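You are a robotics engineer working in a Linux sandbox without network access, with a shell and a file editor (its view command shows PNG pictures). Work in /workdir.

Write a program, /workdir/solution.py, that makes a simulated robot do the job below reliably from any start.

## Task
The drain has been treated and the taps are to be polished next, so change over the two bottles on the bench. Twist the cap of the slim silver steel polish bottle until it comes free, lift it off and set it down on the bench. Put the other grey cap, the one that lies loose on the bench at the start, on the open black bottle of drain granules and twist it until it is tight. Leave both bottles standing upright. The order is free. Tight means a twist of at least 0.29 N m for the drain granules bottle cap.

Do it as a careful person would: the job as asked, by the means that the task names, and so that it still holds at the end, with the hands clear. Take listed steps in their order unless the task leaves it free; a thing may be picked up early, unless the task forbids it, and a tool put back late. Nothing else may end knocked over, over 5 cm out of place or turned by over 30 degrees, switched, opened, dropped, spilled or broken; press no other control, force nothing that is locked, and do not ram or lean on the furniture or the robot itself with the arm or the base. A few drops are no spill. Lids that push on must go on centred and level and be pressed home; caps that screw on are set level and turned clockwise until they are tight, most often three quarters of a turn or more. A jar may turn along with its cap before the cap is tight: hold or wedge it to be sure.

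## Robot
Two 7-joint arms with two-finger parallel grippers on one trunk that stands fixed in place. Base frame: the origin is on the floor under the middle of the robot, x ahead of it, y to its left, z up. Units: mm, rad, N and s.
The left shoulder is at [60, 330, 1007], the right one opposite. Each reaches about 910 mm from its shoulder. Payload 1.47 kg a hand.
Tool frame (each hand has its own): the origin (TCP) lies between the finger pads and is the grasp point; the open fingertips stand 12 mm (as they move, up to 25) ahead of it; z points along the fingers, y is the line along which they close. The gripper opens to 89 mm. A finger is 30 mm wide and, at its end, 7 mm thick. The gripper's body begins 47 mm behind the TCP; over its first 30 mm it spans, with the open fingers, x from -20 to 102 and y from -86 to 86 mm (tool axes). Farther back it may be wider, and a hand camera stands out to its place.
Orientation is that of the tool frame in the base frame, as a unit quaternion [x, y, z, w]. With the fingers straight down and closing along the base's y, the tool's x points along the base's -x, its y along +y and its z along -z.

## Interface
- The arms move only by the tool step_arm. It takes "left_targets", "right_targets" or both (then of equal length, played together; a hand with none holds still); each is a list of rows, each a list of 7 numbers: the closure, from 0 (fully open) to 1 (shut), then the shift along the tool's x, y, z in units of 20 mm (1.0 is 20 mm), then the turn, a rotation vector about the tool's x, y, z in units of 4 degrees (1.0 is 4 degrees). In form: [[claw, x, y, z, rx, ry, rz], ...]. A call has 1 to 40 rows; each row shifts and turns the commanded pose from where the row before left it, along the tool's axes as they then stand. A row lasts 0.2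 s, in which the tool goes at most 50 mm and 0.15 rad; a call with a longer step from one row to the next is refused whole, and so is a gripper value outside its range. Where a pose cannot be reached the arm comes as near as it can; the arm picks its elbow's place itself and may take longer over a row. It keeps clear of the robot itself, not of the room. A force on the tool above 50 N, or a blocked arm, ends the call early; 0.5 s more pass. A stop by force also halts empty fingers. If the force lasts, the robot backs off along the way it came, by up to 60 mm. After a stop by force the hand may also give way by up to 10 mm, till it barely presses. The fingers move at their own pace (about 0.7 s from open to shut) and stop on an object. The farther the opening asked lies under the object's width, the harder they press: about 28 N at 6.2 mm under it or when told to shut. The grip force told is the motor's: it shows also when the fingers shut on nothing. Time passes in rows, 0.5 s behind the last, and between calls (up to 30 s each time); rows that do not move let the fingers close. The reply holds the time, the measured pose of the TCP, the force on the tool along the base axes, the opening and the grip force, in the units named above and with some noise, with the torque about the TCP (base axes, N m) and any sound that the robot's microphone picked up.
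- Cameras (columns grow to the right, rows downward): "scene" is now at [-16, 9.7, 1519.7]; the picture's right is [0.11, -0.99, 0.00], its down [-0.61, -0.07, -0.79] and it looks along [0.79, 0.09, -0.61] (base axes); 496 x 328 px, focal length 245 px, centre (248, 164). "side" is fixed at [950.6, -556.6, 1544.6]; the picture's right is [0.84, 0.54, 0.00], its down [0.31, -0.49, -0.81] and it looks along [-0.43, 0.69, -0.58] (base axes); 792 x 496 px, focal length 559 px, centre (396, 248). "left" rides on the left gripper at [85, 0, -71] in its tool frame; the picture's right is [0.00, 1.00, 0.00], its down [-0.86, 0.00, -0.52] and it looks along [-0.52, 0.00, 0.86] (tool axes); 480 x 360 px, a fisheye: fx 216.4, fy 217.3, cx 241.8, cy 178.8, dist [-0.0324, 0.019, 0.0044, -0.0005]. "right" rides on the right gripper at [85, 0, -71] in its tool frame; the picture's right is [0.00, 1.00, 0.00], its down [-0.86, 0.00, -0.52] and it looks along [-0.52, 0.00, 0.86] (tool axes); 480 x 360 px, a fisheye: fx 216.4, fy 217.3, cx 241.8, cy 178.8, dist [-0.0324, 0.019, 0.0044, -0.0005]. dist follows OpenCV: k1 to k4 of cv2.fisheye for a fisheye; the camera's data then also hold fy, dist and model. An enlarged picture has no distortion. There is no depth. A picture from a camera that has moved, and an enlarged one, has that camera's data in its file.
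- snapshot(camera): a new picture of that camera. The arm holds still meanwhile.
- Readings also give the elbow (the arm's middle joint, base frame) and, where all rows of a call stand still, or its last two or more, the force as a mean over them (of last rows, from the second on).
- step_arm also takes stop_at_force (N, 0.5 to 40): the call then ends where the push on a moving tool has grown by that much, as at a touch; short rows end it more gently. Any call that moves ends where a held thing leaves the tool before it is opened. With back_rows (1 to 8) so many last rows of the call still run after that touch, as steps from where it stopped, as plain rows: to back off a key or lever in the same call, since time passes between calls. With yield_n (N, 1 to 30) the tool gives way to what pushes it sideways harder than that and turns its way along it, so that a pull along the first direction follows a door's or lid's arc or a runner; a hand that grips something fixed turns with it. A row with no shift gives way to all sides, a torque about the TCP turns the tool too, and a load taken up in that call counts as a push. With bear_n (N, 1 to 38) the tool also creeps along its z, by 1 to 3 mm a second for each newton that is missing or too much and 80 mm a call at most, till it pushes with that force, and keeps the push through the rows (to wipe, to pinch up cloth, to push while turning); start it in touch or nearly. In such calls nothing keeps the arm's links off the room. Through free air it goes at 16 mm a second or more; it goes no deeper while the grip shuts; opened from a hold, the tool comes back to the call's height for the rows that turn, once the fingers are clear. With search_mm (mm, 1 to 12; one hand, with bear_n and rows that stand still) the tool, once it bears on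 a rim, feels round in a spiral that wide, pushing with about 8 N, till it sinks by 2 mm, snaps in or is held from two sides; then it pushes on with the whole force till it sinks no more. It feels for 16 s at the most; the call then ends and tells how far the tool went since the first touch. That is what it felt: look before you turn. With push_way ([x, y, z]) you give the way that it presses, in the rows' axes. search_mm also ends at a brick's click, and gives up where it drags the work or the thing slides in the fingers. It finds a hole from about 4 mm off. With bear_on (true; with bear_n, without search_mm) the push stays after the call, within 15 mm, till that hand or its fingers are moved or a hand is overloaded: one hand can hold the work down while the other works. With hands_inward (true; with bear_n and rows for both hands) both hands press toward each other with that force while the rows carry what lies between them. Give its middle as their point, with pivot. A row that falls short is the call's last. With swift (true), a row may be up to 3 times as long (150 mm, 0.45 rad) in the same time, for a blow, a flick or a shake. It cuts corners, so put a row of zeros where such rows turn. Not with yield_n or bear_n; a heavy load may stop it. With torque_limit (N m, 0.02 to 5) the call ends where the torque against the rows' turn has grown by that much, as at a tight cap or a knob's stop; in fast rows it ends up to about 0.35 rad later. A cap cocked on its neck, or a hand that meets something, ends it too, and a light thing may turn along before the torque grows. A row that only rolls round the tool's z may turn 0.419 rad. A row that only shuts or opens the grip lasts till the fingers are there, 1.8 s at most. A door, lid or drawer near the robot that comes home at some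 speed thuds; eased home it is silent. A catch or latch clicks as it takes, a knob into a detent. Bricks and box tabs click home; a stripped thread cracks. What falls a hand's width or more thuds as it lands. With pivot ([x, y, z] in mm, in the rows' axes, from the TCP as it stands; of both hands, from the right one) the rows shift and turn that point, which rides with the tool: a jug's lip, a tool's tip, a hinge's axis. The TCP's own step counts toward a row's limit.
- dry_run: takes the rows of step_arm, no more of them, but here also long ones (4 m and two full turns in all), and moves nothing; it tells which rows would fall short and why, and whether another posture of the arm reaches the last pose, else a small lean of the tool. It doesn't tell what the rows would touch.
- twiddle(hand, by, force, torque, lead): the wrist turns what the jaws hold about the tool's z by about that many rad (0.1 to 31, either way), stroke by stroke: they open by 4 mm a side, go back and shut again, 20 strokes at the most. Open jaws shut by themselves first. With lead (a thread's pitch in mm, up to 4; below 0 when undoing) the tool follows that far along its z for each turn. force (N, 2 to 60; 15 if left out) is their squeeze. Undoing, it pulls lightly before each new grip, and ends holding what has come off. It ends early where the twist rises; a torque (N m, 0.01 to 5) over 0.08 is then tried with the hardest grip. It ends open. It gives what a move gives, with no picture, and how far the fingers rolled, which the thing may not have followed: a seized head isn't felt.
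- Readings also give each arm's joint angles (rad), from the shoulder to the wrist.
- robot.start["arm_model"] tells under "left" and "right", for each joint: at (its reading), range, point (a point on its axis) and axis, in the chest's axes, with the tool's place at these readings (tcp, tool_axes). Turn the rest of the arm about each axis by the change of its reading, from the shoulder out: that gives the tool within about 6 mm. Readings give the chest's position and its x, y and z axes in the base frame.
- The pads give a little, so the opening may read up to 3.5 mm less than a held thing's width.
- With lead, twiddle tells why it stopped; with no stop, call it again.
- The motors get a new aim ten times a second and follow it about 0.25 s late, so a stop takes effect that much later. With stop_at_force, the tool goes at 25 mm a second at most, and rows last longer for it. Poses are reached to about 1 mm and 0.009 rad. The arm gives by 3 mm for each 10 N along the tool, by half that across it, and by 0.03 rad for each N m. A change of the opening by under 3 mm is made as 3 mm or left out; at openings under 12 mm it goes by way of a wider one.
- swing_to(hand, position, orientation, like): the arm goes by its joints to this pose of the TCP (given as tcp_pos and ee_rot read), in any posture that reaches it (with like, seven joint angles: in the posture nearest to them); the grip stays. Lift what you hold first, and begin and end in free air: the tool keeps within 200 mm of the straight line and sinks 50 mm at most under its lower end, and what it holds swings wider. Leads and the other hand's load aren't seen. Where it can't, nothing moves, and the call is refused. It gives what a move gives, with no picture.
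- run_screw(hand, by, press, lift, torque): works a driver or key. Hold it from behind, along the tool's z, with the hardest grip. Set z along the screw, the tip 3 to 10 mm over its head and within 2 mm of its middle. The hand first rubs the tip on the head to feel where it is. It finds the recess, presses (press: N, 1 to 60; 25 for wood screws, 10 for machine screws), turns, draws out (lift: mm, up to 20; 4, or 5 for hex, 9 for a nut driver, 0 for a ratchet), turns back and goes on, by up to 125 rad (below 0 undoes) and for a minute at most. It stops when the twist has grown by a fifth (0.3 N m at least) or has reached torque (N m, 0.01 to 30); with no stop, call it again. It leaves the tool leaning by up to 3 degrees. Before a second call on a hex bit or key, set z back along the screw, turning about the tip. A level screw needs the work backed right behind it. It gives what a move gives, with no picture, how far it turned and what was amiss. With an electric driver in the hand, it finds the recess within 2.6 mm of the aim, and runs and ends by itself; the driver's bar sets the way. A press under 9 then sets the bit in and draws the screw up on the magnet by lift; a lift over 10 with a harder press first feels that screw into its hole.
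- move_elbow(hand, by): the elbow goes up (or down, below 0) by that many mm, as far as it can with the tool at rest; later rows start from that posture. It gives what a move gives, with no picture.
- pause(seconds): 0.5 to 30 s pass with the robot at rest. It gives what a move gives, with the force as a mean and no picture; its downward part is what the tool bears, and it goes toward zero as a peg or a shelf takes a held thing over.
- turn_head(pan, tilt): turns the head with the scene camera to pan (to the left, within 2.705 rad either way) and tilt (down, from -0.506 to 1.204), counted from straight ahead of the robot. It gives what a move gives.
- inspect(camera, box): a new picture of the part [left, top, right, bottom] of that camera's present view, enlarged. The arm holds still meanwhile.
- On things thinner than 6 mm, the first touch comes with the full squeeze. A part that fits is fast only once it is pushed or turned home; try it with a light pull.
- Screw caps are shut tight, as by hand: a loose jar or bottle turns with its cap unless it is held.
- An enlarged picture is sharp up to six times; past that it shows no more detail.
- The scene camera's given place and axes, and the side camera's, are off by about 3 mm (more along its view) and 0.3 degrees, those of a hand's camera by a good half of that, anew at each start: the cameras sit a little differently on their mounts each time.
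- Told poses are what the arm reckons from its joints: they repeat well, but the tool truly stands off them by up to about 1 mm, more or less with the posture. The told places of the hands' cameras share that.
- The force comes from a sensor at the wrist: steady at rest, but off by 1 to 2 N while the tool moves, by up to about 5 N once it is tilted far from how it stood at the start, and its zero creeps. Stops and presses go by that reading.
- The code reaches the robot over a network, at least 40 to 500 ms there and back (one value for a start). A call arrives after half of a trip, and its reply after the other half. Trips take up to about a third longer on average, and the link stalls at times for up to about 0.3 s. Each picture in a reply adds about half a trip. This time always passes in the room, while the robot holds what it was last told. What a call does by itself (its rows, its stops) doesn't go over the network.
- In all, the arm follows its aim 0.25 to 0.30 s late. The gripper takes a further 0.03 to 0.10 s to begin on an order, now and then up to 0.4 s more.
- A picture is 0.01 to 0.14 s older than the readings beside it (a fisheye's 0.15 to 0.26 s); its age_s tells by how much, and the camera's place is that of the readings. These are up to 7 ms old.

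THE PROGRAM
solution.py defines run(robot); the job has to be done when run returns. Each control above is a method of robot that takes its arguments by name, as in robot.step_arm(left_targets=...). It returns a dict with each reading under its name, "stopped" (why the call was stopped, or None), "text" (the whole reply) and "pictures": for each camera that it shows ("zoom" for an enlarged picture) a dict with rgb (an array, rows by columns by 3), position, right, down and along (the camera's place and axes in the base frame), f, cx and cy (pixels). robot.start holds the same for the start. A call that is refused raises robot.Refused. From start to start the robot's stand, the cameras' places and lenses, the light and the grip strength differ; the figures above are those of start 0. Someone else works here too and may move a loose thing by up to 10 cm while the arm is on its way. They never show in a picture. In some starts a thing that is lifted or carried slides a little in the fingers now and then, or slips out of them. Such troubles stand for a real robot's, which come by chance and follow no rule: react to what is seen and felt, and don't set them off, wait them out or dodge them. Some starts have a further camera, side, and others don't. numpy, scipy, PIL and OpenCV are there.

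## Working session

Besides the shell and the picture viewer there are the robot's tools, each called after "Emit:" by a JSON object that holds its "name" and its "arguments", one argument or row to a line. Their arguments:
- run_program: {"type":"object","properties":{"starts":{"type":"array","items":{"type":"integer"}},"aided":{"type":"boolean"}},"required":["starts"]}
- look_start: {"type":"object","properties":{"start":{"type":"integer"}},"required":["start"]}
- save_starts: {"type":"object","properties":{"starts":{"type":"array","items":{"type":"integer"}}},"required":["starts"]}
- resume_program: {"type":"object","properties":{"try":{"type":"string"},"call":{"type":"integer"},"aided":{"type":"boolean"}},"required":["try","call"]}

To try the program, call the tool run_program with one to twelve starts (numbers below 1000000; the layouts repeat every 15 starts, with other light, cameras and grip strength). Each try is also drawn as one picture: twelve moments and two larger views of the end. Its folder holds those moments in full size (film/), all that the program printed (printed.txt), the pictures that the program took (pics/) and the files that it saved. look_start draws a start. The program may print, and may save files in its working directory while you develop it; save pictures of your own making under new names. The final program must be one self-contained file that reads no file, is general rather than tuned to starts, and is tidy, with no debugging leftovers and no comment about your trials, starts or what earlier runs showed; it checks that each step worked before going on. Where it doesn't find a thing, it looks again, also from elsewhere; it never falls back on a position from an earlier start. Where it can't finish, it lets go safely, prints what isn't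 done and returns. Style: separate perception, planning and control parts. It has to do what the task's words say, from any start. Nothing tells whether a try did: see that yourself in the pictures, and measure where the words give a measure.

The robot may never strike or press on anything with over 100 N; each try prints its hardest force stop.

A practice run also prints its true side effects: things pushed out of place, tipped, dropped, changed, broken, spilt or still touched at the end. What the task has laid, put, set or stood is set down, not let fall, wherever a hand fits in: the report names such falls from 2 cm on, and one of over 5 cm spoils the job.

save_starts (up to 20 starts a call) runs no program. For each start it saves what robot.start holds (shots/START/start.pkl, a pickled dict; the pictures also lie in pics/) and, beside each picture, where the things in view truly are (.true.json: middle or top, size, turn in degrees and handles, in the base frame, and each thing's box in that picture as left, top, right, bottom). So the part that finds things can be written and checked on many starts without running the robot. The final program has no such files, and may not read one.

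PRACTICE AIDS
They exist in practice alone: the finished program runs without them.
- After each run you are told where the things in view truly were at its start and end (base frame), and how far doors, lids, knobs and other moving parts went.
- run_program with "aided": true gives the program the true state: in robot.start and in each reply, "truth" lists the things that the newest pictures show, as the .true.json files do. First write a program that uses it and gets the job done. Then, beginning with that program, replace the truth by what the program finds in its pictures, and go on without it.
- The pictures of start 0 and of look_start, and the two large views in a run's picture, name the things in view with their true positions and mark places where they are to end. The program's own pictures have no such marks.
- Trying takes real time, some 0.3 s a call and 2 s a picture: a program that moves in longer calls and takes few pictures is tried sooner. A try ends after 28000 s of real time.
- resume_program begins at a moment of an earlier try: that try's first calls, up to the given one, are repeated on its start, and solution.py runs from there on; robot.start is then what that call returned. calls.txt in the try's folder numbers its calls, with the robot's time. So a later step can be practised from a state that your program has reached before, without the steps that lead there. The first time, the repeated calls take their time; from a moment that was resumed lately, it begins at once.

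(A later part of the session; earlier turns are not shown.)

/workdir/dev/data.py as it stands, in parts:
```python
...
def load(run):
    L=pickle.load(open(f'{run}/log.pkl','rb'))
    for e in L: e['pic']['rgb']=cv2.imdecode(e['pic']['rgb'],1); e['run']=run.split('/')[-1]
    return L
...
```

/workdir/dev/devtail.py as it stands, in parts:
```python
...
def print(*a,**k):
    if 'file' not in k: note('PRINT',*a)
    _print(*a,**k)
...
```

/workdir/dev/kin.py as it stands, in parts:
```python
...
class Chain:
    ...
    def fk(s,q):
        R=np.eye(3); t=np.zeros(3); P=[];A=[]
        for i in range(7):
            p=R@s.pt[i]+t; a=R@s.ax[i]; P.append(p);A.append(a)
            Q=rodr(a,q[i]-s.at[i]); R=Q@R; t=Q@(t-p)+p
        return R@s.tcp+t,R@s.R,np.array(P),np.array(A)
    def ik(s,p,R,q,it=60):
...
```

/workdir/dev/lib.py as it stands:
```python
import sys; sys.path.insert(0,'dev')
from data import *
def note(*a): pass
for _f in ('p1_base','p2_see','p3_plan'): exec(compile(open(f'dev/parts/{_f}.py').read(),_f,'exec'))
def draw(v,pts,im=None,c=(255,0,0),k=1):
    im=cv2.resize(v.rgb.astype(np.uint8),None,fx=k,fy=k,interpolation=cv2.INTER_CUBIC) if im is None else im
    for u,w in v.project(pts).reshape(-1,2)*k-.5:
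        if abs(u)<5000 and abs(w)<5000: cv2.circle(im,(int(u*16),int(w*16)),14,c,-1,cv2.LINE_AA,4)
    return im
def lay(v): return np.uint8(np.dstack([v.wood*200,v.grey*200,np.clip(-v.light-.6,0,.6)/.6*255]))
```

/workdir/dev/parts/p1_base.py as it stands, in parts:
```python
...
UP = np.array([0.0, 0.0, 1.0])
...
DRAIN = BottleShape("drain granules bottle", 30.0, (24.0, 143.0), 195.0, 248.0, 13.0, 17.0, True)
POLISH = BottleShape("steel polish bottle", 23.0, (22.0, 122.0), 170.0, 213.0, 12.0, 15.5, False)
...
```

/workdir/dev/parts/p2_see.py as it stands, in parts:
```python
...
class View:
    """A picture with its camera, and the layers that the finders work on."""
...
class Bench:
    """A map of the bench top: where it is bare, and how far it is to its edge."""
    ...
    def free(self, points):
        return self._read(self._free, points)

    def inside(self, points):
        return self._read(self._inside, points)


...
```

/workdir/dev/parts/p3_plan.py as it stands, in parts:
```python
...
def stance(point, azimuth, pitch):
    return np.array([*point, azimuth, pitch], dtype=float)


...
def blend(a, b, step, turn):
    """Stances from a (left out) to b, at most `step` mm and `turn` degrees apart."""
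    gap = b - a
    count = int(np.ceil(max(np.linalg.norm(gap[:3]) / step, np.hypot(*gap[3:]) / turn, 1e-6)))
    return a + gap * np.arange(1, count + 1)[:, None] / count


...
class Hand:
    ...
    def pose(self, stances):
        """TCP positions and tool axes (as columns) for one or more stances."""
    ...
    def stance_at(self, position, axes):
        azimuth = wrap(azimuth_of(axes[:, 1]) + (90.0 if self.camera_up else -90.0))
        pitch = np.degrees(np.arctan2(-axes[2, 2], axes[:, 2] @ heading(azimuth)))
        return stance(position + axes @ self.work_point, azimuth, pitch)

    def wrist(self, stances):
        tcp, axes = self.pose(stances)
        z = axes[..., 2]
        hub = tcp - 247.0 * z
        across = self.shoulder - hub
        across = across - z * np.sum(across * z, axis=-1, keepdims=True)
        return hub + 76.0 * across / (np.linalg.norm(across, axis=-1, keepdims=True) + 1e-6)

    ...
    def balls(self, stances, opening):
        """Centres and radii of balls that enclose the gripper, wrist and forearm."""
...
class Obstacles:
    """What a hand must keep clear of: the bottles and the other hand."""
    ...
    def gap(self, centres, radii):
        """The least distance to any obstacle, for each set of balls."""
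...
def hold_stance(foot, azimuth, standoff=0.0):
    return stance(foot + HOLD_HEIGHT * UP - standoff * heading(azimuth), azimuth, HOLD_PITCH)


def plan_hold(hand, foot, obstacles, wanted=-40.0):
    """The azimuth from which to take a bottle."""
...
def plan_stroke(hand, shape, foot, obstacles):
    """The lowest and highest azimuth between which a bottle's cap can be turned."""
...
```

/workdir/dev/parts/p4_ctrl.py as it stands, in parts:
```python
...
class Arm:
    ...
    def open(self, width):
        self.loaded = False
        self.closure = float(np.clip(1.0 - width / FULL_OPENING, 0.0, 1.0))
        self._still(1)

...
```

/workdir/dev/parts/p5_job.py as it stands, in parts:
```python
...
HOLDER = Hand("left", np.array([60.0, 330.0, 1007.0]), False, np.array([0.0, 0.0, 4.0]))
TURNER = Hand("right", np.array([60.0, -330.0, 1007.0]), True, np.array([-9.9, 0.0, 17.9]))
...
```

```bash
cd /workdir; cat dev/e6.py | head -120; cat dev/collect.py | head -150; cat dev/t10.py
```

```text
def thing(b,n): return [t for t in b.r['truth'] if t['name']==n][0]
def look(b,cam='right'):
    r=b.call('inspect',camera=cam,box=[180,160,300,280]); b.r=dict(b.r,truth=r['truth'])
def st(b,tag):
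    r=b.r; c=thing(b,'drain granules bottle cap'); B=thing(b,'drain granules bottle'); p,R=b.pose('right')
    print(b.n,tag,'az %.1f'%np.degrees(np.arctan2(R[1,2],R[0,2])),p,'F',r['right_wrist_force'],'T',r['right_wrist_torque'],'LT',r['left_wrist_torque'][2],'w',r['right_opening'],'| cap',c['centre'],c['yaw'],c['tilt'],'| b',B['centre'][:2],B['yaw'],B['tilt'])
def run(robot):
    b=Bot(robot)
    X=thing(b,'drain granules bottle')['centre'][0]
    K=np.array([X-20,-170,860.]); B=np.array([X,-20,860.]); R=att(12,35,True)
    b.swing('right',[X-190,-300,1100],att(5,35,True),[0.26,-0.3,-0.24,2.44,0.14,0.04,-0.23])
    b.swing('left',[X-170,300,1060],att(-40,20,False),[-1.0,0.6,1.2,2.3,0.1,-0.2,2.2]); b.show('left')
    R=att(-40,20,False)
    b.move('left',[X-170,200,1060],R)
    b.move('left',B+100*UP-120*R[:,2],R)
    b.move('left',B+100*UP-6*R[:,2],R,step=15); b.grip('left',1); b.show('left')
    b.claw['right']=0.4; R=att(12,35,True)
    b.move('right',K+100*UP-60*head(12),R); look(b)
    K=np.array(thing(b,'drain granules bottle cap')['centre']); K[2]=860
    P=K-9*head(12); P[2]=887
    b.move('right',P+30*UP,R); b.move('right',P,R,step=10); b.grip('right',1); st(b,'gripped')
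    b.move('right',P+20*UP,R)
    R=att(50,35,True)
    b.move('right',[X-40,-110,1160],R); 
    B=np.array(thing(b,'drain granules bottle')['centre']); B[2]=860
    b.move('right',B+285*UP-9*head(50),R); look(b); st(b,'above')
    for i in range(2):
        d=np.array(thing(b,'drain granules bottle')['centre'])-thing(b,'drain granules bottle cap')['centre']; d[2]=0
        b.move('right',b.pose('right')[0]+d,R); st(b,'centred')
    b.move('right',b.pose('right')[0]-30*UP,R,step=2,stop_at_force=3); st(b,'touch')
    b.call('pause',seconds=0.5); st(b,'rest'); look(b)
    for k in range(3):
        p=b.pose('right')[0]; c=np.array(thing(b,'drain granules bottle cap')['centre'])
        for j in range(3):
            b.orbit('right',c,-18,dz=-0.3,torque_limit=0.4); st(b,'turn')
        b.grip('right',0.5); st(b,'open')
        b.orbit('right',c,50-np.degrees(np.arctan2(b.pose('right')[1][1,2],b.pose('right')[1][0,2])),turn=6); st(b,'back')
        b.grip('right',1); st(b,'shut')
def proj(p,X):
    q=np.asarray(X,float)-p['position']; x,y,z=q@p['right'],q@p['down'],q@p['along']
    if p.get('model')=='fisheye':
        r=np.hypot(x,y); t=np.arctan2(r,z); k=p['dist']; td=t*(1+k[0]*t**2+k[1]*t**4+k[2]*t**6+k[3]*t**8)
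        return np.stack([p['cx']+p['f']*td*x/r,p['cy']+p['fy']*td*y/r],-1)
    return np.stack([p['cx']+p['f']*x/z,p['cy']+p.get('fy',p['f'])*y/z],-1)
def run(robot):
    S=Spy(robot)
    try: go(S)
    except Slipped: print('SLIPPED at',S.n); S.tag='slipped'; S.snapshot(camera='right')
    finally: S.save()
def go(S):
    L=Link(S); rng=np.random.default_rng(int(S.start['pictures']['scene']['f']*10))
    lh=Hand('left',np.array([60,330,1007.]),False,np.array([0,0,6.])); rh=Hand('right',np.array([60,-330,1007.]),True,np.array([-9.9,0,17.9]))
    l,r=Arm(L,lh),Arm(L,rh)
    def snap(c,tag): S.tag=tag; return L.call('snapshot',camera=c)['pictures'][c]
    def zoom(c,box,tag): S.tag=tag; return L.call('inspect',camera=c,box=[int(x) for x in box])['pictures']['zoom']
    def rzoom(X,h,tag):
        p,R=r.measured(); fake=dict(S.start['pictures']['right']); fake.update(position=p+R@[85,0,-71],right=R@[0,1,0],down=R@[-.8566,0,-.516],along=R@[-.516,0,.8566])
        u,v=proj(fake,X); return zoom('right',[u-h,v-h,u+h,v+h],tag)
    def T(n): return np.array(S.truth[n]['centre'])
    def foot(sh): return at_height(T(sh.name),860)
    r.swing(stance([480,-330,1200],10,35),[0.26,-0.5,-0.24,2.44,0.14,0.04,-0.23])
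    l.swing(stance([480,340,1200],-40,20),[-1.8,0.8,1.8,2.5,-0.1,0.0,2.2])
    print(r.reading('joint angles'),l.reading('joint angles'),r.reading('elbow'),l.reading('elbow'))
    L.call('turn_head',pan=0.0,tilt=0.64)
    sc=snap('scene','ready_scene')
    uv=proj(sc,[[x,y,z] for x in(560,900) for y in(-330,330) for z in(860,1110)]); box=[*uv.min(0),*uv.max(0)]
    zoom('scene',box,'ready_zoom'); snap('right','ready_right')
    ob=lambda *sh,**k:Obstacles([(s,foot(s)) for s in sh],**k)
    for sh,other in((POLISH,DRAIN),(DRAIN,POLISH)):
        for i in range(3):
            F=foot(sh); az=plan_hold(lh,F,ob(other))
            l.move(*plan_route(lh,l.stance,hold_stance(F,az,HOLD_STANDOFF),86,ob(DRAIN,POLISH),860))
            snap('left','standoff_'+sh.name[:5])
            if apart(F,foot(sh))<3: break
            print('MOVED',sh.name,F,foot(sh),S.n)
    zoom('scene',box,'standoff_zoom')
    l.move(hold_stance(F,az),step=12); snap('left','hold_drain'); print('hold az',az,l.grip())
    low,high=plan_stroke(rh,DRAIN,F,ob(POLISH,balls=l.balls())); print('stroke',low,high)
    r.open(50)
    for a in(low,high):
        top=foot(DRAIN)+248*UP
        r.move(*plan_route(rh,r.stance,stance(top+22*UP-48*heading(a),a,35),50,ob(DRAIN,POLISH,balls=l.balls()),860)); rzoom(top-8*UP,38,'neck')
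    zoom('scene',box,'held_zoom')
    snap('right','high_right')
    CN='drain granules bottle cap'
    K=T(CN) if CN in S.truth else foot(DRAIN)+[-20,-150,9]
    facing=None
    for k in range(5):
        O=ob(DRAIN,POLISH,balls=l.balls())
        for i in range(3):
            cap=Cap(K); az=plan_pick(rh,cap,17,O) if k in(0,2,4) else taz
            r.move(*plan_route(rh,r.stance,stance(K+60*UP-55*heading(az),az,35),50,O,860))
            snap('right',f'cap_snap{k}'); rzoom(T(CN) if CN in S.truth else K,42,f'cap_zoom{k}')
            if apart(K,T(CN))<4: break
            print('MOVED cap',K,T(CN),S.n); K=T(CN)
        print(k,S.truth[CN]['centre'],'tilt',S.truth[CN]['tilt'],'az',az)
        if k in(1,3):
            for a in rng.uniform(-30,70,2):
                r.move(stance(K+rng.uniform(55,90)*UP-55*heading(a),a,35)); rzoom(T(CN),42,f'cap_zoom{k}')
            r.move(stance(K+60*UP-55*heading(az),az,35))
        if k in(1,2):
            here=r.stance; r.move(stance([480,-330,1200],10,35)); zoom('scene',box,f'tipped_zoom{k}'); snap('right',f'tipped_right{k}'); r.move(here)
        if k==4: break
        K=T(CN); side=k in(1,3)
        g=stance(K,az,35)
        if side: g=shifted(g,-rh.pose(g)[1]@np.array([9.9,0,1.1]))
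        r.move(shifted(g,25*UP),shifted(g,(1 if side else 0.3)*UP),step=12)
        if k==0: rzoom(K+9*UP,45,'between')
        w=r.grip(); r.loaded=True
        if k==0: rzoom(K+9*UP,45,'gripped')
        place=np.array([min(foot(DRAIN)[0]-50,715),-300,877.]); taz=rh.bearing(place)+84
        r.move(shifted(r.stance,20*UP),stance(place+20*UP,taz,35),stance(place+20*UP,taz,120),step=15,turn=6)
        t=r.feel(-40*UP,2.5); print('   w',w,'touch',t,r.stance,'cap',T(CN),S.truth[CN]['tilt'],r.reading('joint angles'))
        r.open(52); r.move(shifted(r.stance,45*UP),stance(place+60*UP,taz,35),turn=7)
        K=place.copy(); K[2]=877 if k in(0,2) else 869
exec(open('dev/lib.py').read())
from kin import Chain
exec(open('dev/parts/p5_job.py').read().split('ATTEMPTS')[0])
np.set_printoptions(precision=2)
S=pickle.load(open('shots/2/start.pkl','rb'))
for H,sts,q0 in((TURNER,[stance([620,-420,1220],25,35),stance([670,-170,869],14,35),stance([770,-170,869],14,35),stance([790,-20,1104],-6,35),stance([790,-20,1104],50,35)],[-.3,.6,.5,1.8,0,.8,-.2]),(HOLDER,[stance([620,420,1230],-35,20),hold_stance(np.array([690,200,860.]),-40,115),hold_stance(np.array([790,-20,860.]),-40)],[.3,.6,-.5,1.8,0,.8,2.2])):
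  c=Chain(S['arm_model'][H.name],np.array(S['chest position']))
  if H is TURNER: print(c.fk(np.zeros(7))[2:])
  for st in sts:
    p,R=H.pose(st); print(H.name,st); rng=np.random.default_rng(0); sols=[]
    for i in range(150):
        q,err=c.ik(p,R,np.array(q0)+rng.normal(0,.7,7),100)
        if err<1 and q[1]>0 and q[5]>0:
            P_=c.fk(q); el=P_[2][3]+P_[3][3]*((H.shoulder-P_[2][3])@P_[3][3]); sols.append(np.r_[q,el])
    sols=np.array(sols); sols=sols[np.argsort(sols[:,2])]
    for s in sols[::max(1,len(sols)//6)]: print('   ',s[:7],s[7:].round())
```

```bash
cd /workdir; cat > dev/t11.py <<'EOF'
exec(open('dev/lib.py').read())
from kin import Chain
exec(open('dev/parts/p5_job.py').read().split('ATTEMPTS')[0])
np.set_printoptions(precision=2,suppress=True,linewidth=200)
S=pickle.load(open('shots/2/start.pkl','rb'))
c=Chain(S['arm_model']['right'],np.array(S['chest position']))
print(c.rng); f=c.fk(np.zeros(7)); print(f[0],f[1]); print(np.hstack([f[2],f[3]]))
def elbow(H,c,q):
    P_=c.fk(q); return P_[2][3]+P_[3][3]*((H.shoulder-P_[2][3])@P_[3][3])
H=TURNER
for st in [stance([600,-380,1030],25,35),stance([600,-380,1100],25,45),stance([560,-400,1100],25,55),stance([640,-380,1100],25,35)]:
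    p,R=H.pose(st); print(H.name,st); rng=np.random.default_rng(0); sols=[]
    for i in range(200):
        q,err=c.ik(p,R,np.array([-.3,.6,.5,1.8,0,.8,-.2])+rng.normal(0,.7,7),100)
        if err<1 and q[1]>0 and abs(q[4])<1.6: sols.append(np.r_[q,elbow(H,c,q)])
    sols=np.array(sols); sols=sols[np.argsort(sols[:,2])]
    for s in sols[::max(1,len(sols)//10)]: print('   ',s[:7],s[7:].round())
EOF
python dev/t11.py
```

```text
[[-3.05  3.05]
 [-2.02  2.06]
 [-3.05  3.05]
 [-0.05  3.16]
 [-3.05  3.05]
 [-1.66  3.11]
 [-3.05  3.05]]
[ -40.85 -329.81 1889.29] [[-1. -0.  0.]
 [ 0. -1. -0.]
 [ 0. -0.  1.]]
[[  60.   -329.9  1007.      0.      0.      1.  ]
 [  60.   -329.9  1007.     -0.      1.      0.  ]
 [  60.   -329.86 1300.02    0.     -0.      1.  ]
 [ 112.53 -329.85 1300.      0.      1.     -0.  ]
 [  35.08 -329.91 1642.51    0.      0.      1.  ]
 [  35.08 -329.91 1642.51    0.      1.     -0.  ]
 [ -40.92 -329.85 1739.49    0.     -0.      1.  ]]
right [ 600. -380. 1030.   25.   35.]
    [ 2.83  0.2  -3.05  2.31  1.29  0.56 -1.64] [  55. -324. 1305.]
    [-1.89  1.    1.78  2.35 -1.02  0.36  0.01] [  32. -574. 1175.]
    [-1.94  0.86  1.79  2.38 -0.78  0.25 -0.16] [  30. -549. 1206.]
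    [-1.96  0.81  1.8   2.39 -0.65  0.22 -0.25] [  29. -539. 1217.]
    [-1.97  0.79  1.81  2.4  -0.59  0.2  -0.3 ] [  29. -534. 1222.]
    [-2.    0.73  1.85  2.42 -0.4   0.17 -0.44] [  29. -519. 1234.]
    [-2.03  0.68  1.89  2.43 -0.2   0.16 -0.59] [  29. -506. 1245.]
    [-1.72  1.58  1.92  2.3  -1.52  0.89  0.22] [  66. -627. 1023.]
    [-2.07  0.62  1.95  2.43  0.06  0.15 -0.79] [  29. -489. 1257.]
    [-1.67  1.7   1.97  2.3  -1.59  1.01  0.22] [  80. -626.  989.]
    [-2.17  0.49  2.07  2.4   0.55  0.2  -1.16] [  33. -452. 1277.]
    [-2.32  0.38  2.21  2.37  0.86  0.28 -1.39] [  37. -417. 1291.]
right [ 600. -380. 1100.   25.   45.]
    [ 2.73  0.23 -2.98  2.12  0.77  0.75 -1.12] [  48. -316. 1304.]
    [ 1.23  0.96 -2.1   2.05  1.57  1.57 -1.42] [ 177. -133. 1197.]
    [-1.9   0.83  1.99  2.13 -0.64  0.68 -0.14] [  40. -536. 1221.]
    [-1.94  0.77  1.99  2.14 -0.55  0.65 -0.2 ] [  37. -524. 1232.]
    [-1.97  0.74  2.    2.14 -0.49  0.63 -0.25] [  35. -515. 1239.]
    [-2.02  0.67  2.02  2.15 -0.37  0.6  -0.33] [  32. -499. 1251.]
    [-2.08  0.6   2.05  2.16 -0.25  0.58 -0.42] [  30. -481. 1262.]
    [-2.17  0.52  2.12  2.16 -0.06  0.57 -0.55] [  29. -455. 1275.]
    [-2.21  0.49  2.14  2.16  0.    0.56 -0.59] [  29. -446. 1279.]
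    [-2.3   0.43  2.21  2.16  0.13  0.57 -0.69] [  29. -427. 1287.]
    [-1.36  1.68  2.29  2.05 -1.52  1.49  0.24] [ 160. -610. 1011.]
right [ 560. -400. 1100.   25.   55.]
    [ 2.51  0.28 -2.84  2.07  0.61  0.96 -1.02] [  42. -298. 1302.]
    [ 1.19  0.96 -2.16  1.99  1.38  1.68 -1.41] [ 183. -138. 1198.]
    [-1.97  0.82  2.08  2.07 -0.6   0.95 -0.17] [  26. -529. 1226.]
    [-2.02  0.76  2.09  2.08 -0.52  0.92 -0.22] [  22. -515. 1237.]
    [-2.06  0.72  2.1   2.09 -0.45  0.89 -0.27] [  19. -503. 1246.]
    [-2.15  0.62  2.14  2.09 -0.31  0.85 -0.37] [  16. -478. 1261.]
    [-1.61  1.33  2.18  2.01 -1.14  1.38  0.15] [  93. -608. 1107.]
    [-1.55  1.39  2.21  2.   -1.2   1.45  0.17] [ 107. -612. 1090.]
    [-1.5   1.46  2.25  2.   -1.27  1.53  0.19] [ 122. -614. 1072.]
    [-1.4   1.57  2.33  1.99 -1.36  1.66  0.22] [ 147. -612. 1044.]
    [-1.2   1.75  2.5   1.99 -1.54  1.9   0.25] [ 197. -594.  997.]
right [ 640. -380. 1100.   25.   35.]
    [ 2.84  0.14 -3.05  2.1   1.06  0.62 -1.38] [  71. -329. 1304.]
    [-1.8   0.85  1.84  2.14 -0.69  0.43 -0.17] [  61. -546. 1211.]
    [-1.82  0.81  1.84  2.15 -0.62  0.41 -0.21] [  59. -539. 1219.]
    [-1.84  0.78  1.85  2.16 -0.54  0.39 -0.27] [  58. -531. 1226.]
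    [-1.74  1.01  1.86  2.11 -0.94  0.54 -0.01] [  70. -575. 1176.]
    [-1.72  1.06  1.87  2.1  -1.01  0.58  0.03] [  73. -582. 1165.]
    [-1.91  0.63  1.88  2.18 -0.19  0.33 -0.52] [  54. -498. 1253.]
    [-1.98  0.52  1.94  2.18  0.11  0.33 -0.74] [  53. -469. 1270.]
    [-2.05  0.45  1.99  2.17  0.31  0.34 -0.89] [  53. -447. 1281.]
    [-1.54  1.48  2.03  2.06 -1.42  0.98  0.19] [ 117. -618. 1057.]
    [-2.17  0.35  2.08  2.15  0.55  0.39 -1.06] [  56. -418. 1291.]
    [-2.38  0.25  2.26  2.13  0.77  0.46 -1.2 ] [  60. -386. 1299.]
```

```bash
cd /workdir; cat > dev/t12.py <<'EOF'
exec(open('dev/lib.py').read())
from kin import Chain
exec(open('dev/parts/p5_job.py').read().split('ATTEMPTS')[0])
np.set_printoptions(precision=2,suppress=True,linewidth=200)
S=pickle.load(open('shots/2/start.pkl','rb'))
c=Chain(S['arm_model']['right'],np.array(S['chest position']))
H=TURNER
def elbow(H,c,q):
    P_=c.fk(q); return P_[2][3]+P_[3][3]*((H.shoulder-P_[2][3])@P_[3][3])
def sim(q,a,vias,H=H,c=c):
    worst=0
    for b in vias:
        for s in blend(a,b,5,1):
            q2,err=c.ik(*H.pose(s),q); worst=max(worst,np.abs(q2-q).max()); q=q2
        a=b
    return q,err,worst
if __name__=='__main__':
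  for run in('016_start3','016_start4'):
    L=pickle.load(open(f'runs/{run}/log.pkl','rb')); prev=None
    for e in L:
        r=e['read']; st=H.stance_at(np.array(r['right_tcp_pos']),Rotation.from_quat(r['right_ee_rot']).as_matrix()); q=np.array(r['right_joint angles'])
        if prev is not None and np.abs(st-prev[0]).max()<2: continue
        print(e['n'],e['tag'],st.round(),q,r['right_elbow'])
        if prev is not None: print('        sim',*sim(prev[1],prev[0],[st]))
        prev=st,q
EOF
python dev/t12.py
```

```text
4 ready_scene [ 480. -330. 1200.   10.   35.] [ 0.12 -0.83 -0.14  2.46  0.11  0.56 -0.26] [-119.0, -360.2, 1243.0]
17 neck [ 742.  -15. 1129.   -6.   36.] [-0.01  0.57  0.85  1.28 -1.31  0.98  1.24] [247.9, -292.1, 1235.1]
        sim [-0.    0.57  0.84  1.28 -1.3   0.98  1.24] 0.18305534815006835 0.04512932221239441
19 neck [ 759.  -57. 1130.   50.   35.] [-0.6   0.99  1.51  1.36 -0.84  0.68 -0.18] [293.0, -428.0, 1164.2]
        sim [-0.61  0.98  1.5   1.36 -0.83  0.67 -0.19] 0.07408126638795633 0.03078490933379957
23 cap_snap0 [ 715. -183.  927.   13.   35.] [-0.59  0.52  0.8   1.87 -2.06  0.16  1.72] [228.8, -398.0, 1243.3]
        sim [-0.6   0.52  0.81  1.87 -2.06  0.17  1.71] 0.1732189980343318 0.07788615676976196
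26 between [ 769. -170.  868.   13.   35.] [-0.47  0.81  0.76  1.65 -2.16  0.25  1.68] [287.9, -406.2, 1182.2]
        sim [-0.47  0.81  0.76  1.65 -2.16  0.25  1.68] 0.08118283253876425 0.017555762240815675
35 cap_snap1 [ 711. -355.  937.   86.   35.] [-0.92  1.44  1.61  1.03 -0.53  1.49 -1.39] [277.0, -530.1, 1046.0]
        sim [-0.21  1.24 -0.62  0.6  -1.59 -1.66  1.15] 74.07884259874744 0.5962191658697936
38 cap_snap1 [ 717. -355.  938.   86.   35.] [-0.89  1.44  1.6   0.98 -0.53  1.5  -1.4 ] [283.1, -523.1, 1047.1]
        sim [-0.89  1.44  1.6   0.98 -0.53  1.5  -1.4 ] 0.11056817746567313 0.026073784163298197
41 cap_zoom1 [ 682. -338.  934.   46.   35.] [-1.43  1.28  1.5   2.02 -0.89  0.48 -0.55] [151.0, -600.8, 1087.9]
        sim [-1.43  1.23  1.48  2.02 -0.82  0.44 -0.59] 0.1250563479440827 0.051400663046854644
43 cap_zoom1 [ 670. -321.  943.   23.   35.] [-1.28  0.58  1.14  2.23 -0.98 -0.15  0.2 ] [157.0, -486.9, 1240.9]
        sim [-1.28  0.58  1.14  2.23 -0.98 -0.15  0.2 ] 0.017506554118926945 0.0419105518242332
46 tipped_zoom1 [ 481. -329. 1201.   10.   35.] [-2.35  1.01  2.6   2.4  -0.76  0.76  0.38] [-78.9, -508.0, 1200.0]
        sim [-2.33  1.02  2.59  2.39 -0.79  0.78  0.4 ] 0.049026488643319925 0.034946501411972974
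57 cap_snap2 [ 660. -303.  930.    3.   35.] [-0.29  0.2   0.39  2.42  0.2  -0.43 -0.22] [168.0, -340.9, 1284.0]
        sim [-3.   -0.19  3.03  2.42 -0.06 -0.43  0.06] 0.05200099257492722 0.4059053397483472
60 cap_snap2 [ 661. -296.  933.    3.   35.] [-0.27  0.2   0.39  2.41  0.22 -0.42 -0.23] [165.8, -339.0, 1285.1]
        sim [-0.27  0.2   0.39  2.41  0.22 -0.42 -0.23] 0.05323665965210472 0.00919015037576848
63 tipped_zoom2 [ 481. -329. 1200.   10.   35.] [ 0.78 -1.02 -0.54  2.41 -0.76  0.74  0.38] [-80.0, -507.9, 1200.0]
        sim [-0.54 -0.42  0.14  1.89 -2.47 -0.88  2.36] 0.04449940805824447 0.4129457333316806
74 cap_snap3 [ 711. -355.  937.   87.   35.] [-0.92  1.32  1.42  1.04 -0.33  1.44 -1.48] [275.1, -526.0, 1071.1]
        sim [ 2.22 -1.47 -1.5   1.03 -0.58  1.5  -1.37] 0.011467879675128433 0.05621813508242868
77 cap_snap3 [ 701. -356.  938.   87.   35.] [-0.97  1.31  1.43  1.12 -0.33  1.41 -1.47] [264.0, -536.0, 1074.2]
        sim [-0.97  1.31  1.43  1.12 -0.33  1.41 -1.47] 0.10836167593530882 0.04879528368830566
80 cap_zoom3 [ 649. -302.  936.   -0.   35.] [-0.49  0.2   0.7   2.42  0.58 -0.47 -0.52] [163.1, -345.8, 1286.0]
        sim [-0.55  0.21  0.77  2.41  0.6  -0.48 -0.54] 0.025273022656687284 0.05733322971694188
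82 cap_zoom3 [ 650. -301.  948.   -1.   35.] [-0.43  0.17  0.67  2.39  0.68 -0.44 -0.57] [155.1, -337.9, 1289.0]
        sim [-0.44  0.17  0.68  2.4   0.67 -0.44 -0.56] 0.03544973268583365 0.037382857753386234
92 cap_snap4 [ 660. -304.  929.    3.   35.] [-0.54  0.25  0.7   2.4   0.4  -0.46 -0.44] [172.0, -358.0, 1280.8]
        sim [-0.57  0.25  0.74  2.4   0.43 -0.46 -0.47] 0.1775899575302977 0.06805667888632272
95 cap_snap4 [ 662. -297.  929.    3.   35.] [-0.51  0.25  0.69  2.39  0.43 -0.46 -0.46] [174.1, -356.1, 1281.0]
        sim [-0.52  0.25  0.7   2.39  0.42 -0.46 -0.45] 0.06209651735105322 0.012539418219177145
4 ready_scene [ 480. -330. 1199.   10.   35.] [ 0.12 -0.83 -0.14  2.45  0.11  0.57 -0.26] [-119.1, -360.0, 1242.9]
17 neck [ 647.  -17. 1131.   -2.   35.] [-1.39 -0.31  1.84  1.79 -0.47  0.48  0.97] [91.0, -218.9, 1282.0]
        sim [-1.37 -0.33  1.81  1.8  -0.44  0.47  0.95] 0.0008358966338306894 0.06937812524247766
19 neck [ 666.  -56. 1131.   54.   35.] [-2.13 -0.15  2.37  1.74  1.07  0.72 -1.29] [134.1, -279.0, 1291.0]
        sim [-2.17 -0.15  2.41  1.73  1.06  0.72 -1.28] 0.0956234682667375 0.07167495596112497
23 cap_snap0 [ 619. -185.  930.   15.   34.] [-1.88 -0.19  2.19  2.13  2.66  0.08 -2.5 ] [126.9, -261.1, 1288.9]
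        sim [-1.86 -0.2   2.17  2.13  2.64  0.09 -2.48] 0.016353339313672003 0.06542899400654356
26 between [ 674. -171.  870.   15.   35.] [-2.11 -0.5   2.38  1.99  2.57  0.23 -2.27] [179.8, -200.0, 1247.0]
        sim [-2.11 -0.5   2.38  1.99  2.57  0.23 -2.26] 0.1007208782300749 0.027861643461901675
35 cap_snap1 [ 643. -356.  937.   87.   35.] [-2.95 -0.8   2.24  1.4   1.34  1.9  -2.29] [296.0, -326.9, 1189.0]
        sim [-3.04 -0.73  2.4   1.41  1.24  1.81 -2.26] 0.11981167196525151 0.03632579248998624
38 cap_snap1 [ 647. -361.  938.   87.   36.] [-2.98 -0.81  2.24  1.37  1.35  1.91 -2.28] [298.9, -332.0, 1184.0]
        sim [-2.98 -0.82  2.24  1.36  1.35  1.91 -2.27] 0.07015993402733717 0.020762021215835702
41 cap_zoom1 [ 599. -325.  964.   19.   35.] [-1.37 -0.51  1.24  2.42  1.88  0.69 -1.8 ] [83.1, -195.0, 1271.0]
        sim [-2.01  0.23  2.11  2.34  1.81  0.07 -2.1 ] 0.04577332296769888 0.05325838812800343
43 cap_zoom1 [ 596. -296.  966.  -12.   35.] [-1.32 -0.61  1.57  2.32  1.94  0.02 -1.2 ] [70.0, -155.0, 1246.9]
        sim [-1.32 -0.61  1.57  2.32  1.95  0.03 -1.2 ] 0.01939022179099532 0.0332369954677194
46 tipped_zoom1 [ 480. -331. 1199.   10.   34.] [-1.4  -1.2   0.54  2.35  1.4   1.45 -1.08] [41.0, -71.9, 1155.1]
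        sim [-0.72 -0.91  0.37  2.39  0.98  0.89 -0.89] 0.07512203988627274 0.0897997329353506
57 cap_snap2 [ 590. -306.  929.    3.   35.] [-1.37 -0.75  1.46  2.45  2.19  0.5  -1.62] [73.0, -129.0, 1225.9]
        sim [-1.45 -1.4   1.41  2.54  2.22  1.01 -1.2 ] 0.06889442717789905 0.016729289965110805
61 cap_snap2 [ 590. -298.  929.    3.   35.] [-1.36 -0.75  1.46  2.45  2.19  0.49 -1.61] [70.0, -128.0, 1224.9]
        sim [-1.36 -0.75  1.46  2.45  2.19  0.49 -1.61] 0.018986460646881358 0.009342334810745978
64 tipped_zoom2 [ 479. -329. 1200.   10.   35.] [-0.92 -0.98  0.45  2.37  1.11  1.04 -0.95] [-52.9, -143.0, 1210.0]
        sim [-0.93 -0.98  0.45  2.37  1.12  1.04 -0.96] 0.06706070384618366 0.0256588865750782
75 cap_snap3 [ 640. -354.  936.   87.   35.] [-2.86 -0.9   2.04  1.41  1.48  2.01 -2.31] [306.9, -308.0, 1172.0]
        sim [-0.7   0.63  0.44  1.47  0.66  1.42 -2.05] 0.154255736836451 0.02830151033512518
78 cap_snap3 [ 632. -352.  937.   87.   35.] [-2.83 -0.87  2.03  1.45  1.46  2.01 -2.33] [303.0, -302.1, 1176.9]
        sim [-2.83 -0.87  2.03  1.45  1.46  2.01 -2.32] 0.06688148600081156 0.02292688229513118
81 cap_zoom3 [ 582. -282.  965.  -16.   35.] [-1.24 -0.98  1.5   2.43  1.72  0.27 -0.7 ] [32.0, -85.0, 1172.9]
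        sim [-1.24 -0.98  1.5   2.43  1.72  0.27 -0.7 ] 0.015161896030801416 0.05228496005245897
83 cap_zoom3 [ 581. -287.  953.  -11.   35.] [-1.26 -0.99  1.49  2.44  1.92  0.34 -0.95] [36.9, -82.9, 1171.9]
        sim [-1.26 -1.    1.48  2.44  1.92  0.35 -0.94] 0.0023704574404996605 0.05851291204421005
93 cap_snap4 [ 588. -303.  929.    3.   35.] [-1.36 -0.82  1.45  2.47  2.17  0.55 -1.55] [67.9, -114.2, 1211.9]
        sim [-1.39 -1.    1.43  2.5   2.17  0.69 -1.42] 0.11448196361212712 0.04262491034464966
96 cap_snap4 [ 588. -297.  929.    4.   35.] [-1.35 -0.82  1.45  2.47  2.17  0.55 -1.55] [66.1, -114.0, 1211.9]
        sim [-1.35 -0.81  1.44  2.47  2.17  0.55 -1.55] 0.006074410523340981 0.004482342538436601
```

```bash
cd /workdir; nproc; cat dev/data.py; cat > dev/t13.py <<'EOF'
exec(open('dev/lib.py').read())
exec(open('dev/parts/p5_job.py').read().split('ATTEMPTS')[0])
np.set_printoptions(precision=1,suppress=True,linewidth=200)
L=load('017_start2')
e=[e for e in L if e['n']==146][0]; print(e['tag'])
v=View(e['pic'])
feet={DRAIN:np.array([748.8,-27,860.5]),POLISH:np.array([735.4,190.5,860.5])}
b=Bench(v,860.5,feet)
im=np.dstack([np.clip(b._free*4,0,255),np.clip(b._inside*2,0,255),(b._free>0)*255]).astype(np.uint8)[::-1,::-1]
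im=cv2.resize(im,None,fx=3,fy=3,interpolation=cv2.INTER_NEAREST)
a=cv2.resize(v.rgb.astype(np.uint8),(680,450))
cv2.imwrite('pics/m.png',np.hstack([a,im])[:,:,::-1])
foot=np.array([734.8,203.5,860.5])
az=plan_hold(HOLDER,foot,Obstacles({DRAIN:feet[DRAIN]})); print(az)
for y in(200,180,160,140,120,100):
  print(y,end=': ')
  for x in(735,715,695,675,655,635):
    p=np.array([x,y,860.5]); around=Obstacles({DRAIN:feet[DRAIN]},HOLDER.balls(hold_stance(p,az),46))
    print((x,*map(int,plan_stroke(TURNER,POLISH,p,around)),int(b.free(p)),int(b.inside(p))),end=' ')
  print()
EOF
python dev/t13.py
```

```text
2
import pickle,cv2,glob,numpy as np
np.set_printoptions(precision=2,suppress=True,linewidth=200)
def load(run):
    L=pickle.load(open(f'{run}/log.pkl','rb'))
    for e in L: e['pic']['rgb']=cv2.imdecode(e['pic']['rgb'],1); e['run']=run.split('/')[-1]
    return L
def entries(tag,pat='runs/01[56]_*'):
    for r in sorted(glob.glob(pat)):
        try: L=load(r)
        except FileNotFoundError: continue
        for e in L:
            if tag in e['tag']: yield e
def T(e,n): return np.array(e['truth'][n]['centre'],float)
def proj(p,X):
    q=np.asarray(X,float)-p['position']; x,y,z=q@p['right'],q@p['down'],q@p['along']
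    if p.get('model')=='fisheye':
        r=np.hypot(x,y); t=np.arctan2(r,z); k=p['dist']; td=t*(1+k[0]*t**2+k[1]*t**4+k[2]*t**6+k[3]*t**8)
        return np.stack([p['cx']+p['f']*td*x/r,p['cy']+p['fy']*td*y/r],-1)
    return np.stack([p['cx']+p['f']*x/z,p['cy']+p.get('fy',p['f'])*y/z],-1)
def grid(ims,cols,h,out='pics/m.png'):
    ims=[cv2.resize(i,(round(i.shape[1]*h/i.shape[0]),h),interpolation=cv2.INTER_AREA) for i in ims]
    rows=[np.hstack(ims[k:k+cols]) for k in range(0,len(ims),cols)]
    W=max(r.shape[1] for r in rows)
    cv2.imwrite(out,np.vstack([np.pad(r,((0,0),(0,W-r.shape[1]),(0,0))) for r in rows])[:,:,::-1])
D,P,C,PC='drain granules bottle','steel polish bottle','drain granules bottle cap','steel polish bottle cap'Traceback (most recent call last):
  File "/workdir/dev/t13.py", line 4, in <module>
    L=load('017_start2')
  File "/workdir/dev/data.py", line 4, in load
    L=pickle.load(open(f'{run}/log.pkl','rb'))
                  ~~~~^^^^^^^^^^^^^^^^^^^^^^^
FileNotFoundError: [Errno 2] No such file or directory: '017_start2/log.pkl'
```

View /workdir/pics/m.png

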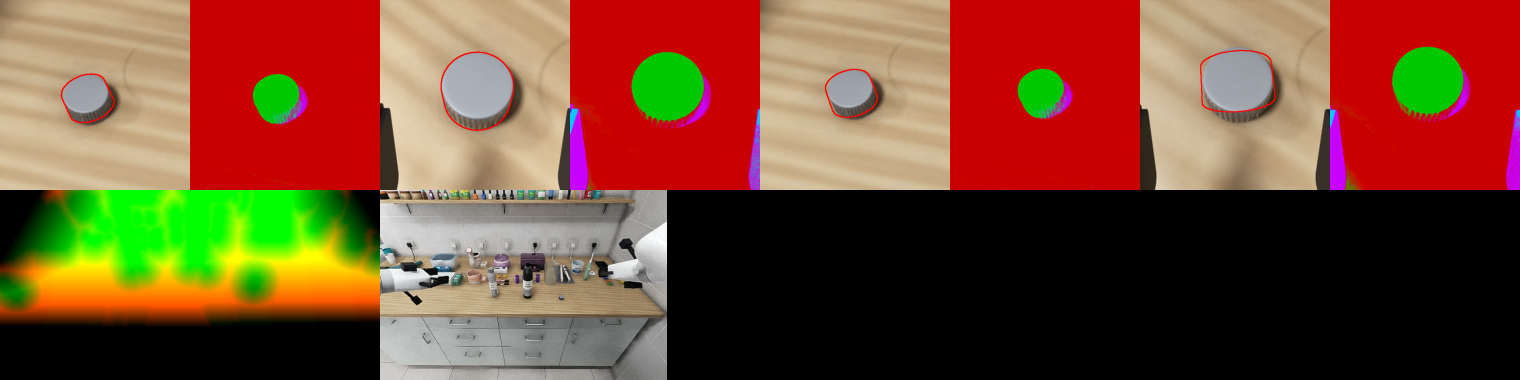

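```bash
cd /workdir; sed -i "s#load('017_start2')#load('runs/017_start2')#" dev/t13.py; sed -i "s/e\['n'\]==146/e['n']==145/" dev/t13.py; python dev/t13.py
```

```text
Traceback (most recent call last):
  File "/workdir/dev/t13.py", line 5, in <module>
    e=[e for e in L if e['n']==145][0]; print(e['tag'])
      ~~~~~~~~~~~~~~~~~~~~~~~~~~~~~^^^
IndexError: list index out of range
```

```bash
cd /workdir; sed -i "s/e\['n'\]==145/e['n']>140 and e['tag']=='survey_snap'/" dev/t13.py; python dev/t13.py
```

```text
survey_snap
-40.0
200: (735, 38, 38, 40, 180) (715, 38, 38, 58, 160) (695, 39, 39, 77, 140) (675, 40, 40, 97, 120) (655, 41, 41, 95, 100) (635, 42, 42, 75, 80) 
180: (735, 37, 37, 49, 180) (715, 37, 37, 68, 160) (695, 38, 38, 85, 140) (675, 39, 39, 103, 120) (655, 40, 40, 95, 100) (635, 41, 41, 75, 80) 
160: (735, 35, 35, 55, 180) (715, 36, 36, 74, 160) (695, 37, 37, 93, 140) (675, 38, 38, 112, 120) (655, 39, 39, 99, 100) (635, 40, 40, 80, 80) 
140: (735, 34, 34, 67, 180) (715, 35, 35, 83, 160) (695, 36, 36, 100, 140) (675, 37, 37, 118, 120) (655, 38, 38, 100, 100) (635, 39, 39, 80, 80) 
120: (735, 33, 33, 82, 180) (715, 34, 34, 95, 160) (695, 35, 35, 111, 140) (675, 36, 36, 120, 120) (655, 37, 37, 100, 100) (635, 38, 38, 80, 80) 
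100: (735, 32, 32, 98, 180) (715, 33, 33, 110, 160) (695, 34, 34, 123, 140) (675, 34, 34, 120, 120) (655, 35, 35, 100, 100) (635, 36, 36, 80, 80) 
```

View /workdir/pics/m.png

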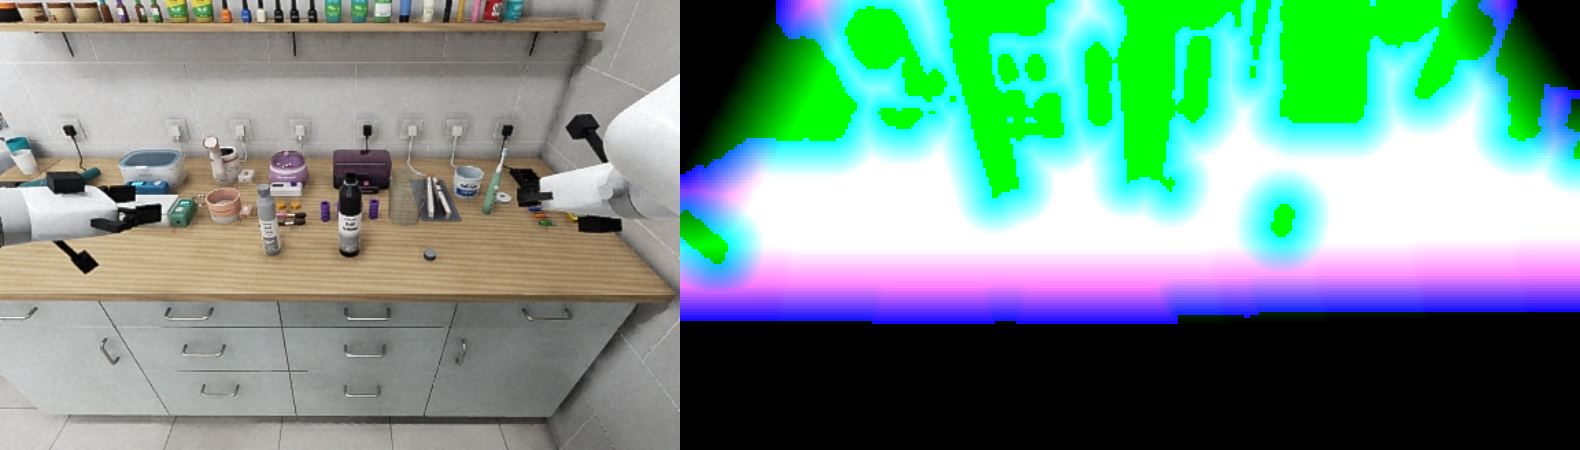

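```bash
cd /workdir; cat >> dev/t13.py <<'EOF'
for p in ([700,150,860.5],[690,200,860.5],[740,200,860.5]):
  p=np.array(p)
  for haz in(-40,-52):
    oc,orad=HOLDER.balls(hold_stance(p,haz),46); print(p,haz)
    for a in range(2,72,8):
        st=stance(p+209*UP,a,35); c,r=TURNER.balls(st,47)
        d=np.linalg.norm(c[:,None]-oc,axis=-1)-r[:,None]-orad; i,j=np.unravel_index(d.argmin(),d.shape)
        print('  ',a,'reach',int(np.linalg.norm(TURNER.wrist(st)-TURNER.shoulder)),'hands',d.min().round(),i,j,'drain',Obstacles({DRAIN:feet[DRAIN]}).gap(c,r).round())
EOF
python dev/t13.py | tail -60; grep -n "polish\|steel" dev/e[7-9].py dev/e1[01].py | head -20
```

```text
[700.  150.  860.5] -40
   2 reach 605 hands 35.0 12 18 drain 118.0
   10 reach 590 hands 35.0 12 18 drain 110.0
   18 reach 578 hands 34.0 11 18 drain 101.0
   26 reach 571 hands 34.0 11 18 drain 94.0
   34 reach 568 hands 35.0 11 18 drain 88.0
   42 reach 568 hands 35.0 9 18 drain 83.0
   50 reach 573 hands 35.0 9 18 drain 80.0
   58 reach 581 hands 35.0 9 18 drain 69.0
   66 reach 593 hands 36.0 9 18 drain 57.0
[700.  150.  860.5] -52
   2 reach 605 hands 35.0 12 18 drain 118.0
   10 reach 590 hands 34.0 11 18 drain 110.0
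   18 reach 578 hands 35.0 11 18 drain 101.0
   26 reach 571 hands 35.0 9 18 drain 94.0
   34 reach 568 hands 35.0 9 18 drain 88.0
   42 reach 568 hands 35.0 9 18 drain 83.0
   50 reach 573 hands 35.0 9 18 drain 80.0
   58 reach 581 hands 37.0 9 18 drain 69.0
   66 reach 593 hands 38.0 9 18 drain 57.0
[690.  200.  860.5] -40
   2 reach 634 hands 35.0 12 18 drain 164.0
   10 reach 617 hands 35.0 12 18 drain 155.0
   18 reach 605 hands 34.0 11 18 drain 147.0
   26 reach 596 hands 34.0 11 18 drain 140.0
   34 reach 591 hands 35.0 11 18 drain 134.0
   42 reach 590 hands 35.0 9 18 drain 129.0
   50 reach 593 hands 35.0 9 18 drain 124.0
   58 reach 600 hands 35.0 9 18 drain 111.0
   66 reach 610 hands 36.0 9 18 drain 100.0
[690.  200.  860.5] -52
   2 reach 634 hands 35.0 12 18 drain 164.0
   10 reach 617 hands 34.0 11 18 drain 155.0
   18 reach 605 hands 35.0 11 18 drain 147.0
   26 reach 596 hands 35.0 9 18 drain 140.0
   34 reach 591 hands 35.0 9 18 drain 134.0
   42 reach 590 hands 35.0 9 18 drain 129.0
   50 reach 593 hands 35.0 9 18 drain 124.0
   58 reach 600 hands 37.0 9 18 drain 111.0
   66 reach 610 hands 38.0 9 18 drain 100.0
[740.  200.  860.5] -40
   2 reach 666 hands 35.0 12 18 drain 144.0
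   10 reach 651 hands 35.0 12 18 drain 136.0
   18 reach 639 hands 34.0 11 18 drain 130.0
   26 reach 632 hands 34.0 11 18 drain 124.0
   34 reach 628 hands 35.0 11 18 drain 121.0
   42 reach 628 hands 35.0 9 18 drain 110.0
   50 reach 632 hands 35.0 9 18 drain 98.0
   58 reach 639 hands 35.0 9 18 drain 88.0
   66 reach 651 hands 36.0 9 18 drain 74.0
[740.  200.  860.5] -52
   2 reach 666 hands 35.0 12 18 drain 144.0
   10 reach 651 hands 34.0 11 18 drain 136.0
   18 reach 639 hands 35.0 11 18 drain 130.0
   26 reach 632 hands 35.0 9 18 drain 124.0
   34 reach 628 hands 35.0 9 18 drain 121.0
   42 reach 628 hands 35.0 9 18 drain 110.0
   50 reach 632 hands 35.0 9 18 drain 98.0
   58 reach 639 hands 37.0 9 18 drain 88.0
   66 reach 651 hands 38.0 9 18 drain 74.0
dev/e11.py:2:    r=b.r; c=thing(b,'steel polish bottle cap'); B=thing(b,'steel polish bottle'); p,R=b.pose('right')
dev/e11.py:6:    X=thing(b,'steel polish bottle')['centre'][0]
dev/e11.py:17:    B=np.array(thing(b,'steel polish bottle')['centre']); B[2]=860
dev/e11.py:30:        p=B-9*head(5); p[2]=thing(b,'steel polish bottle cap')['centre'][2]+19
```

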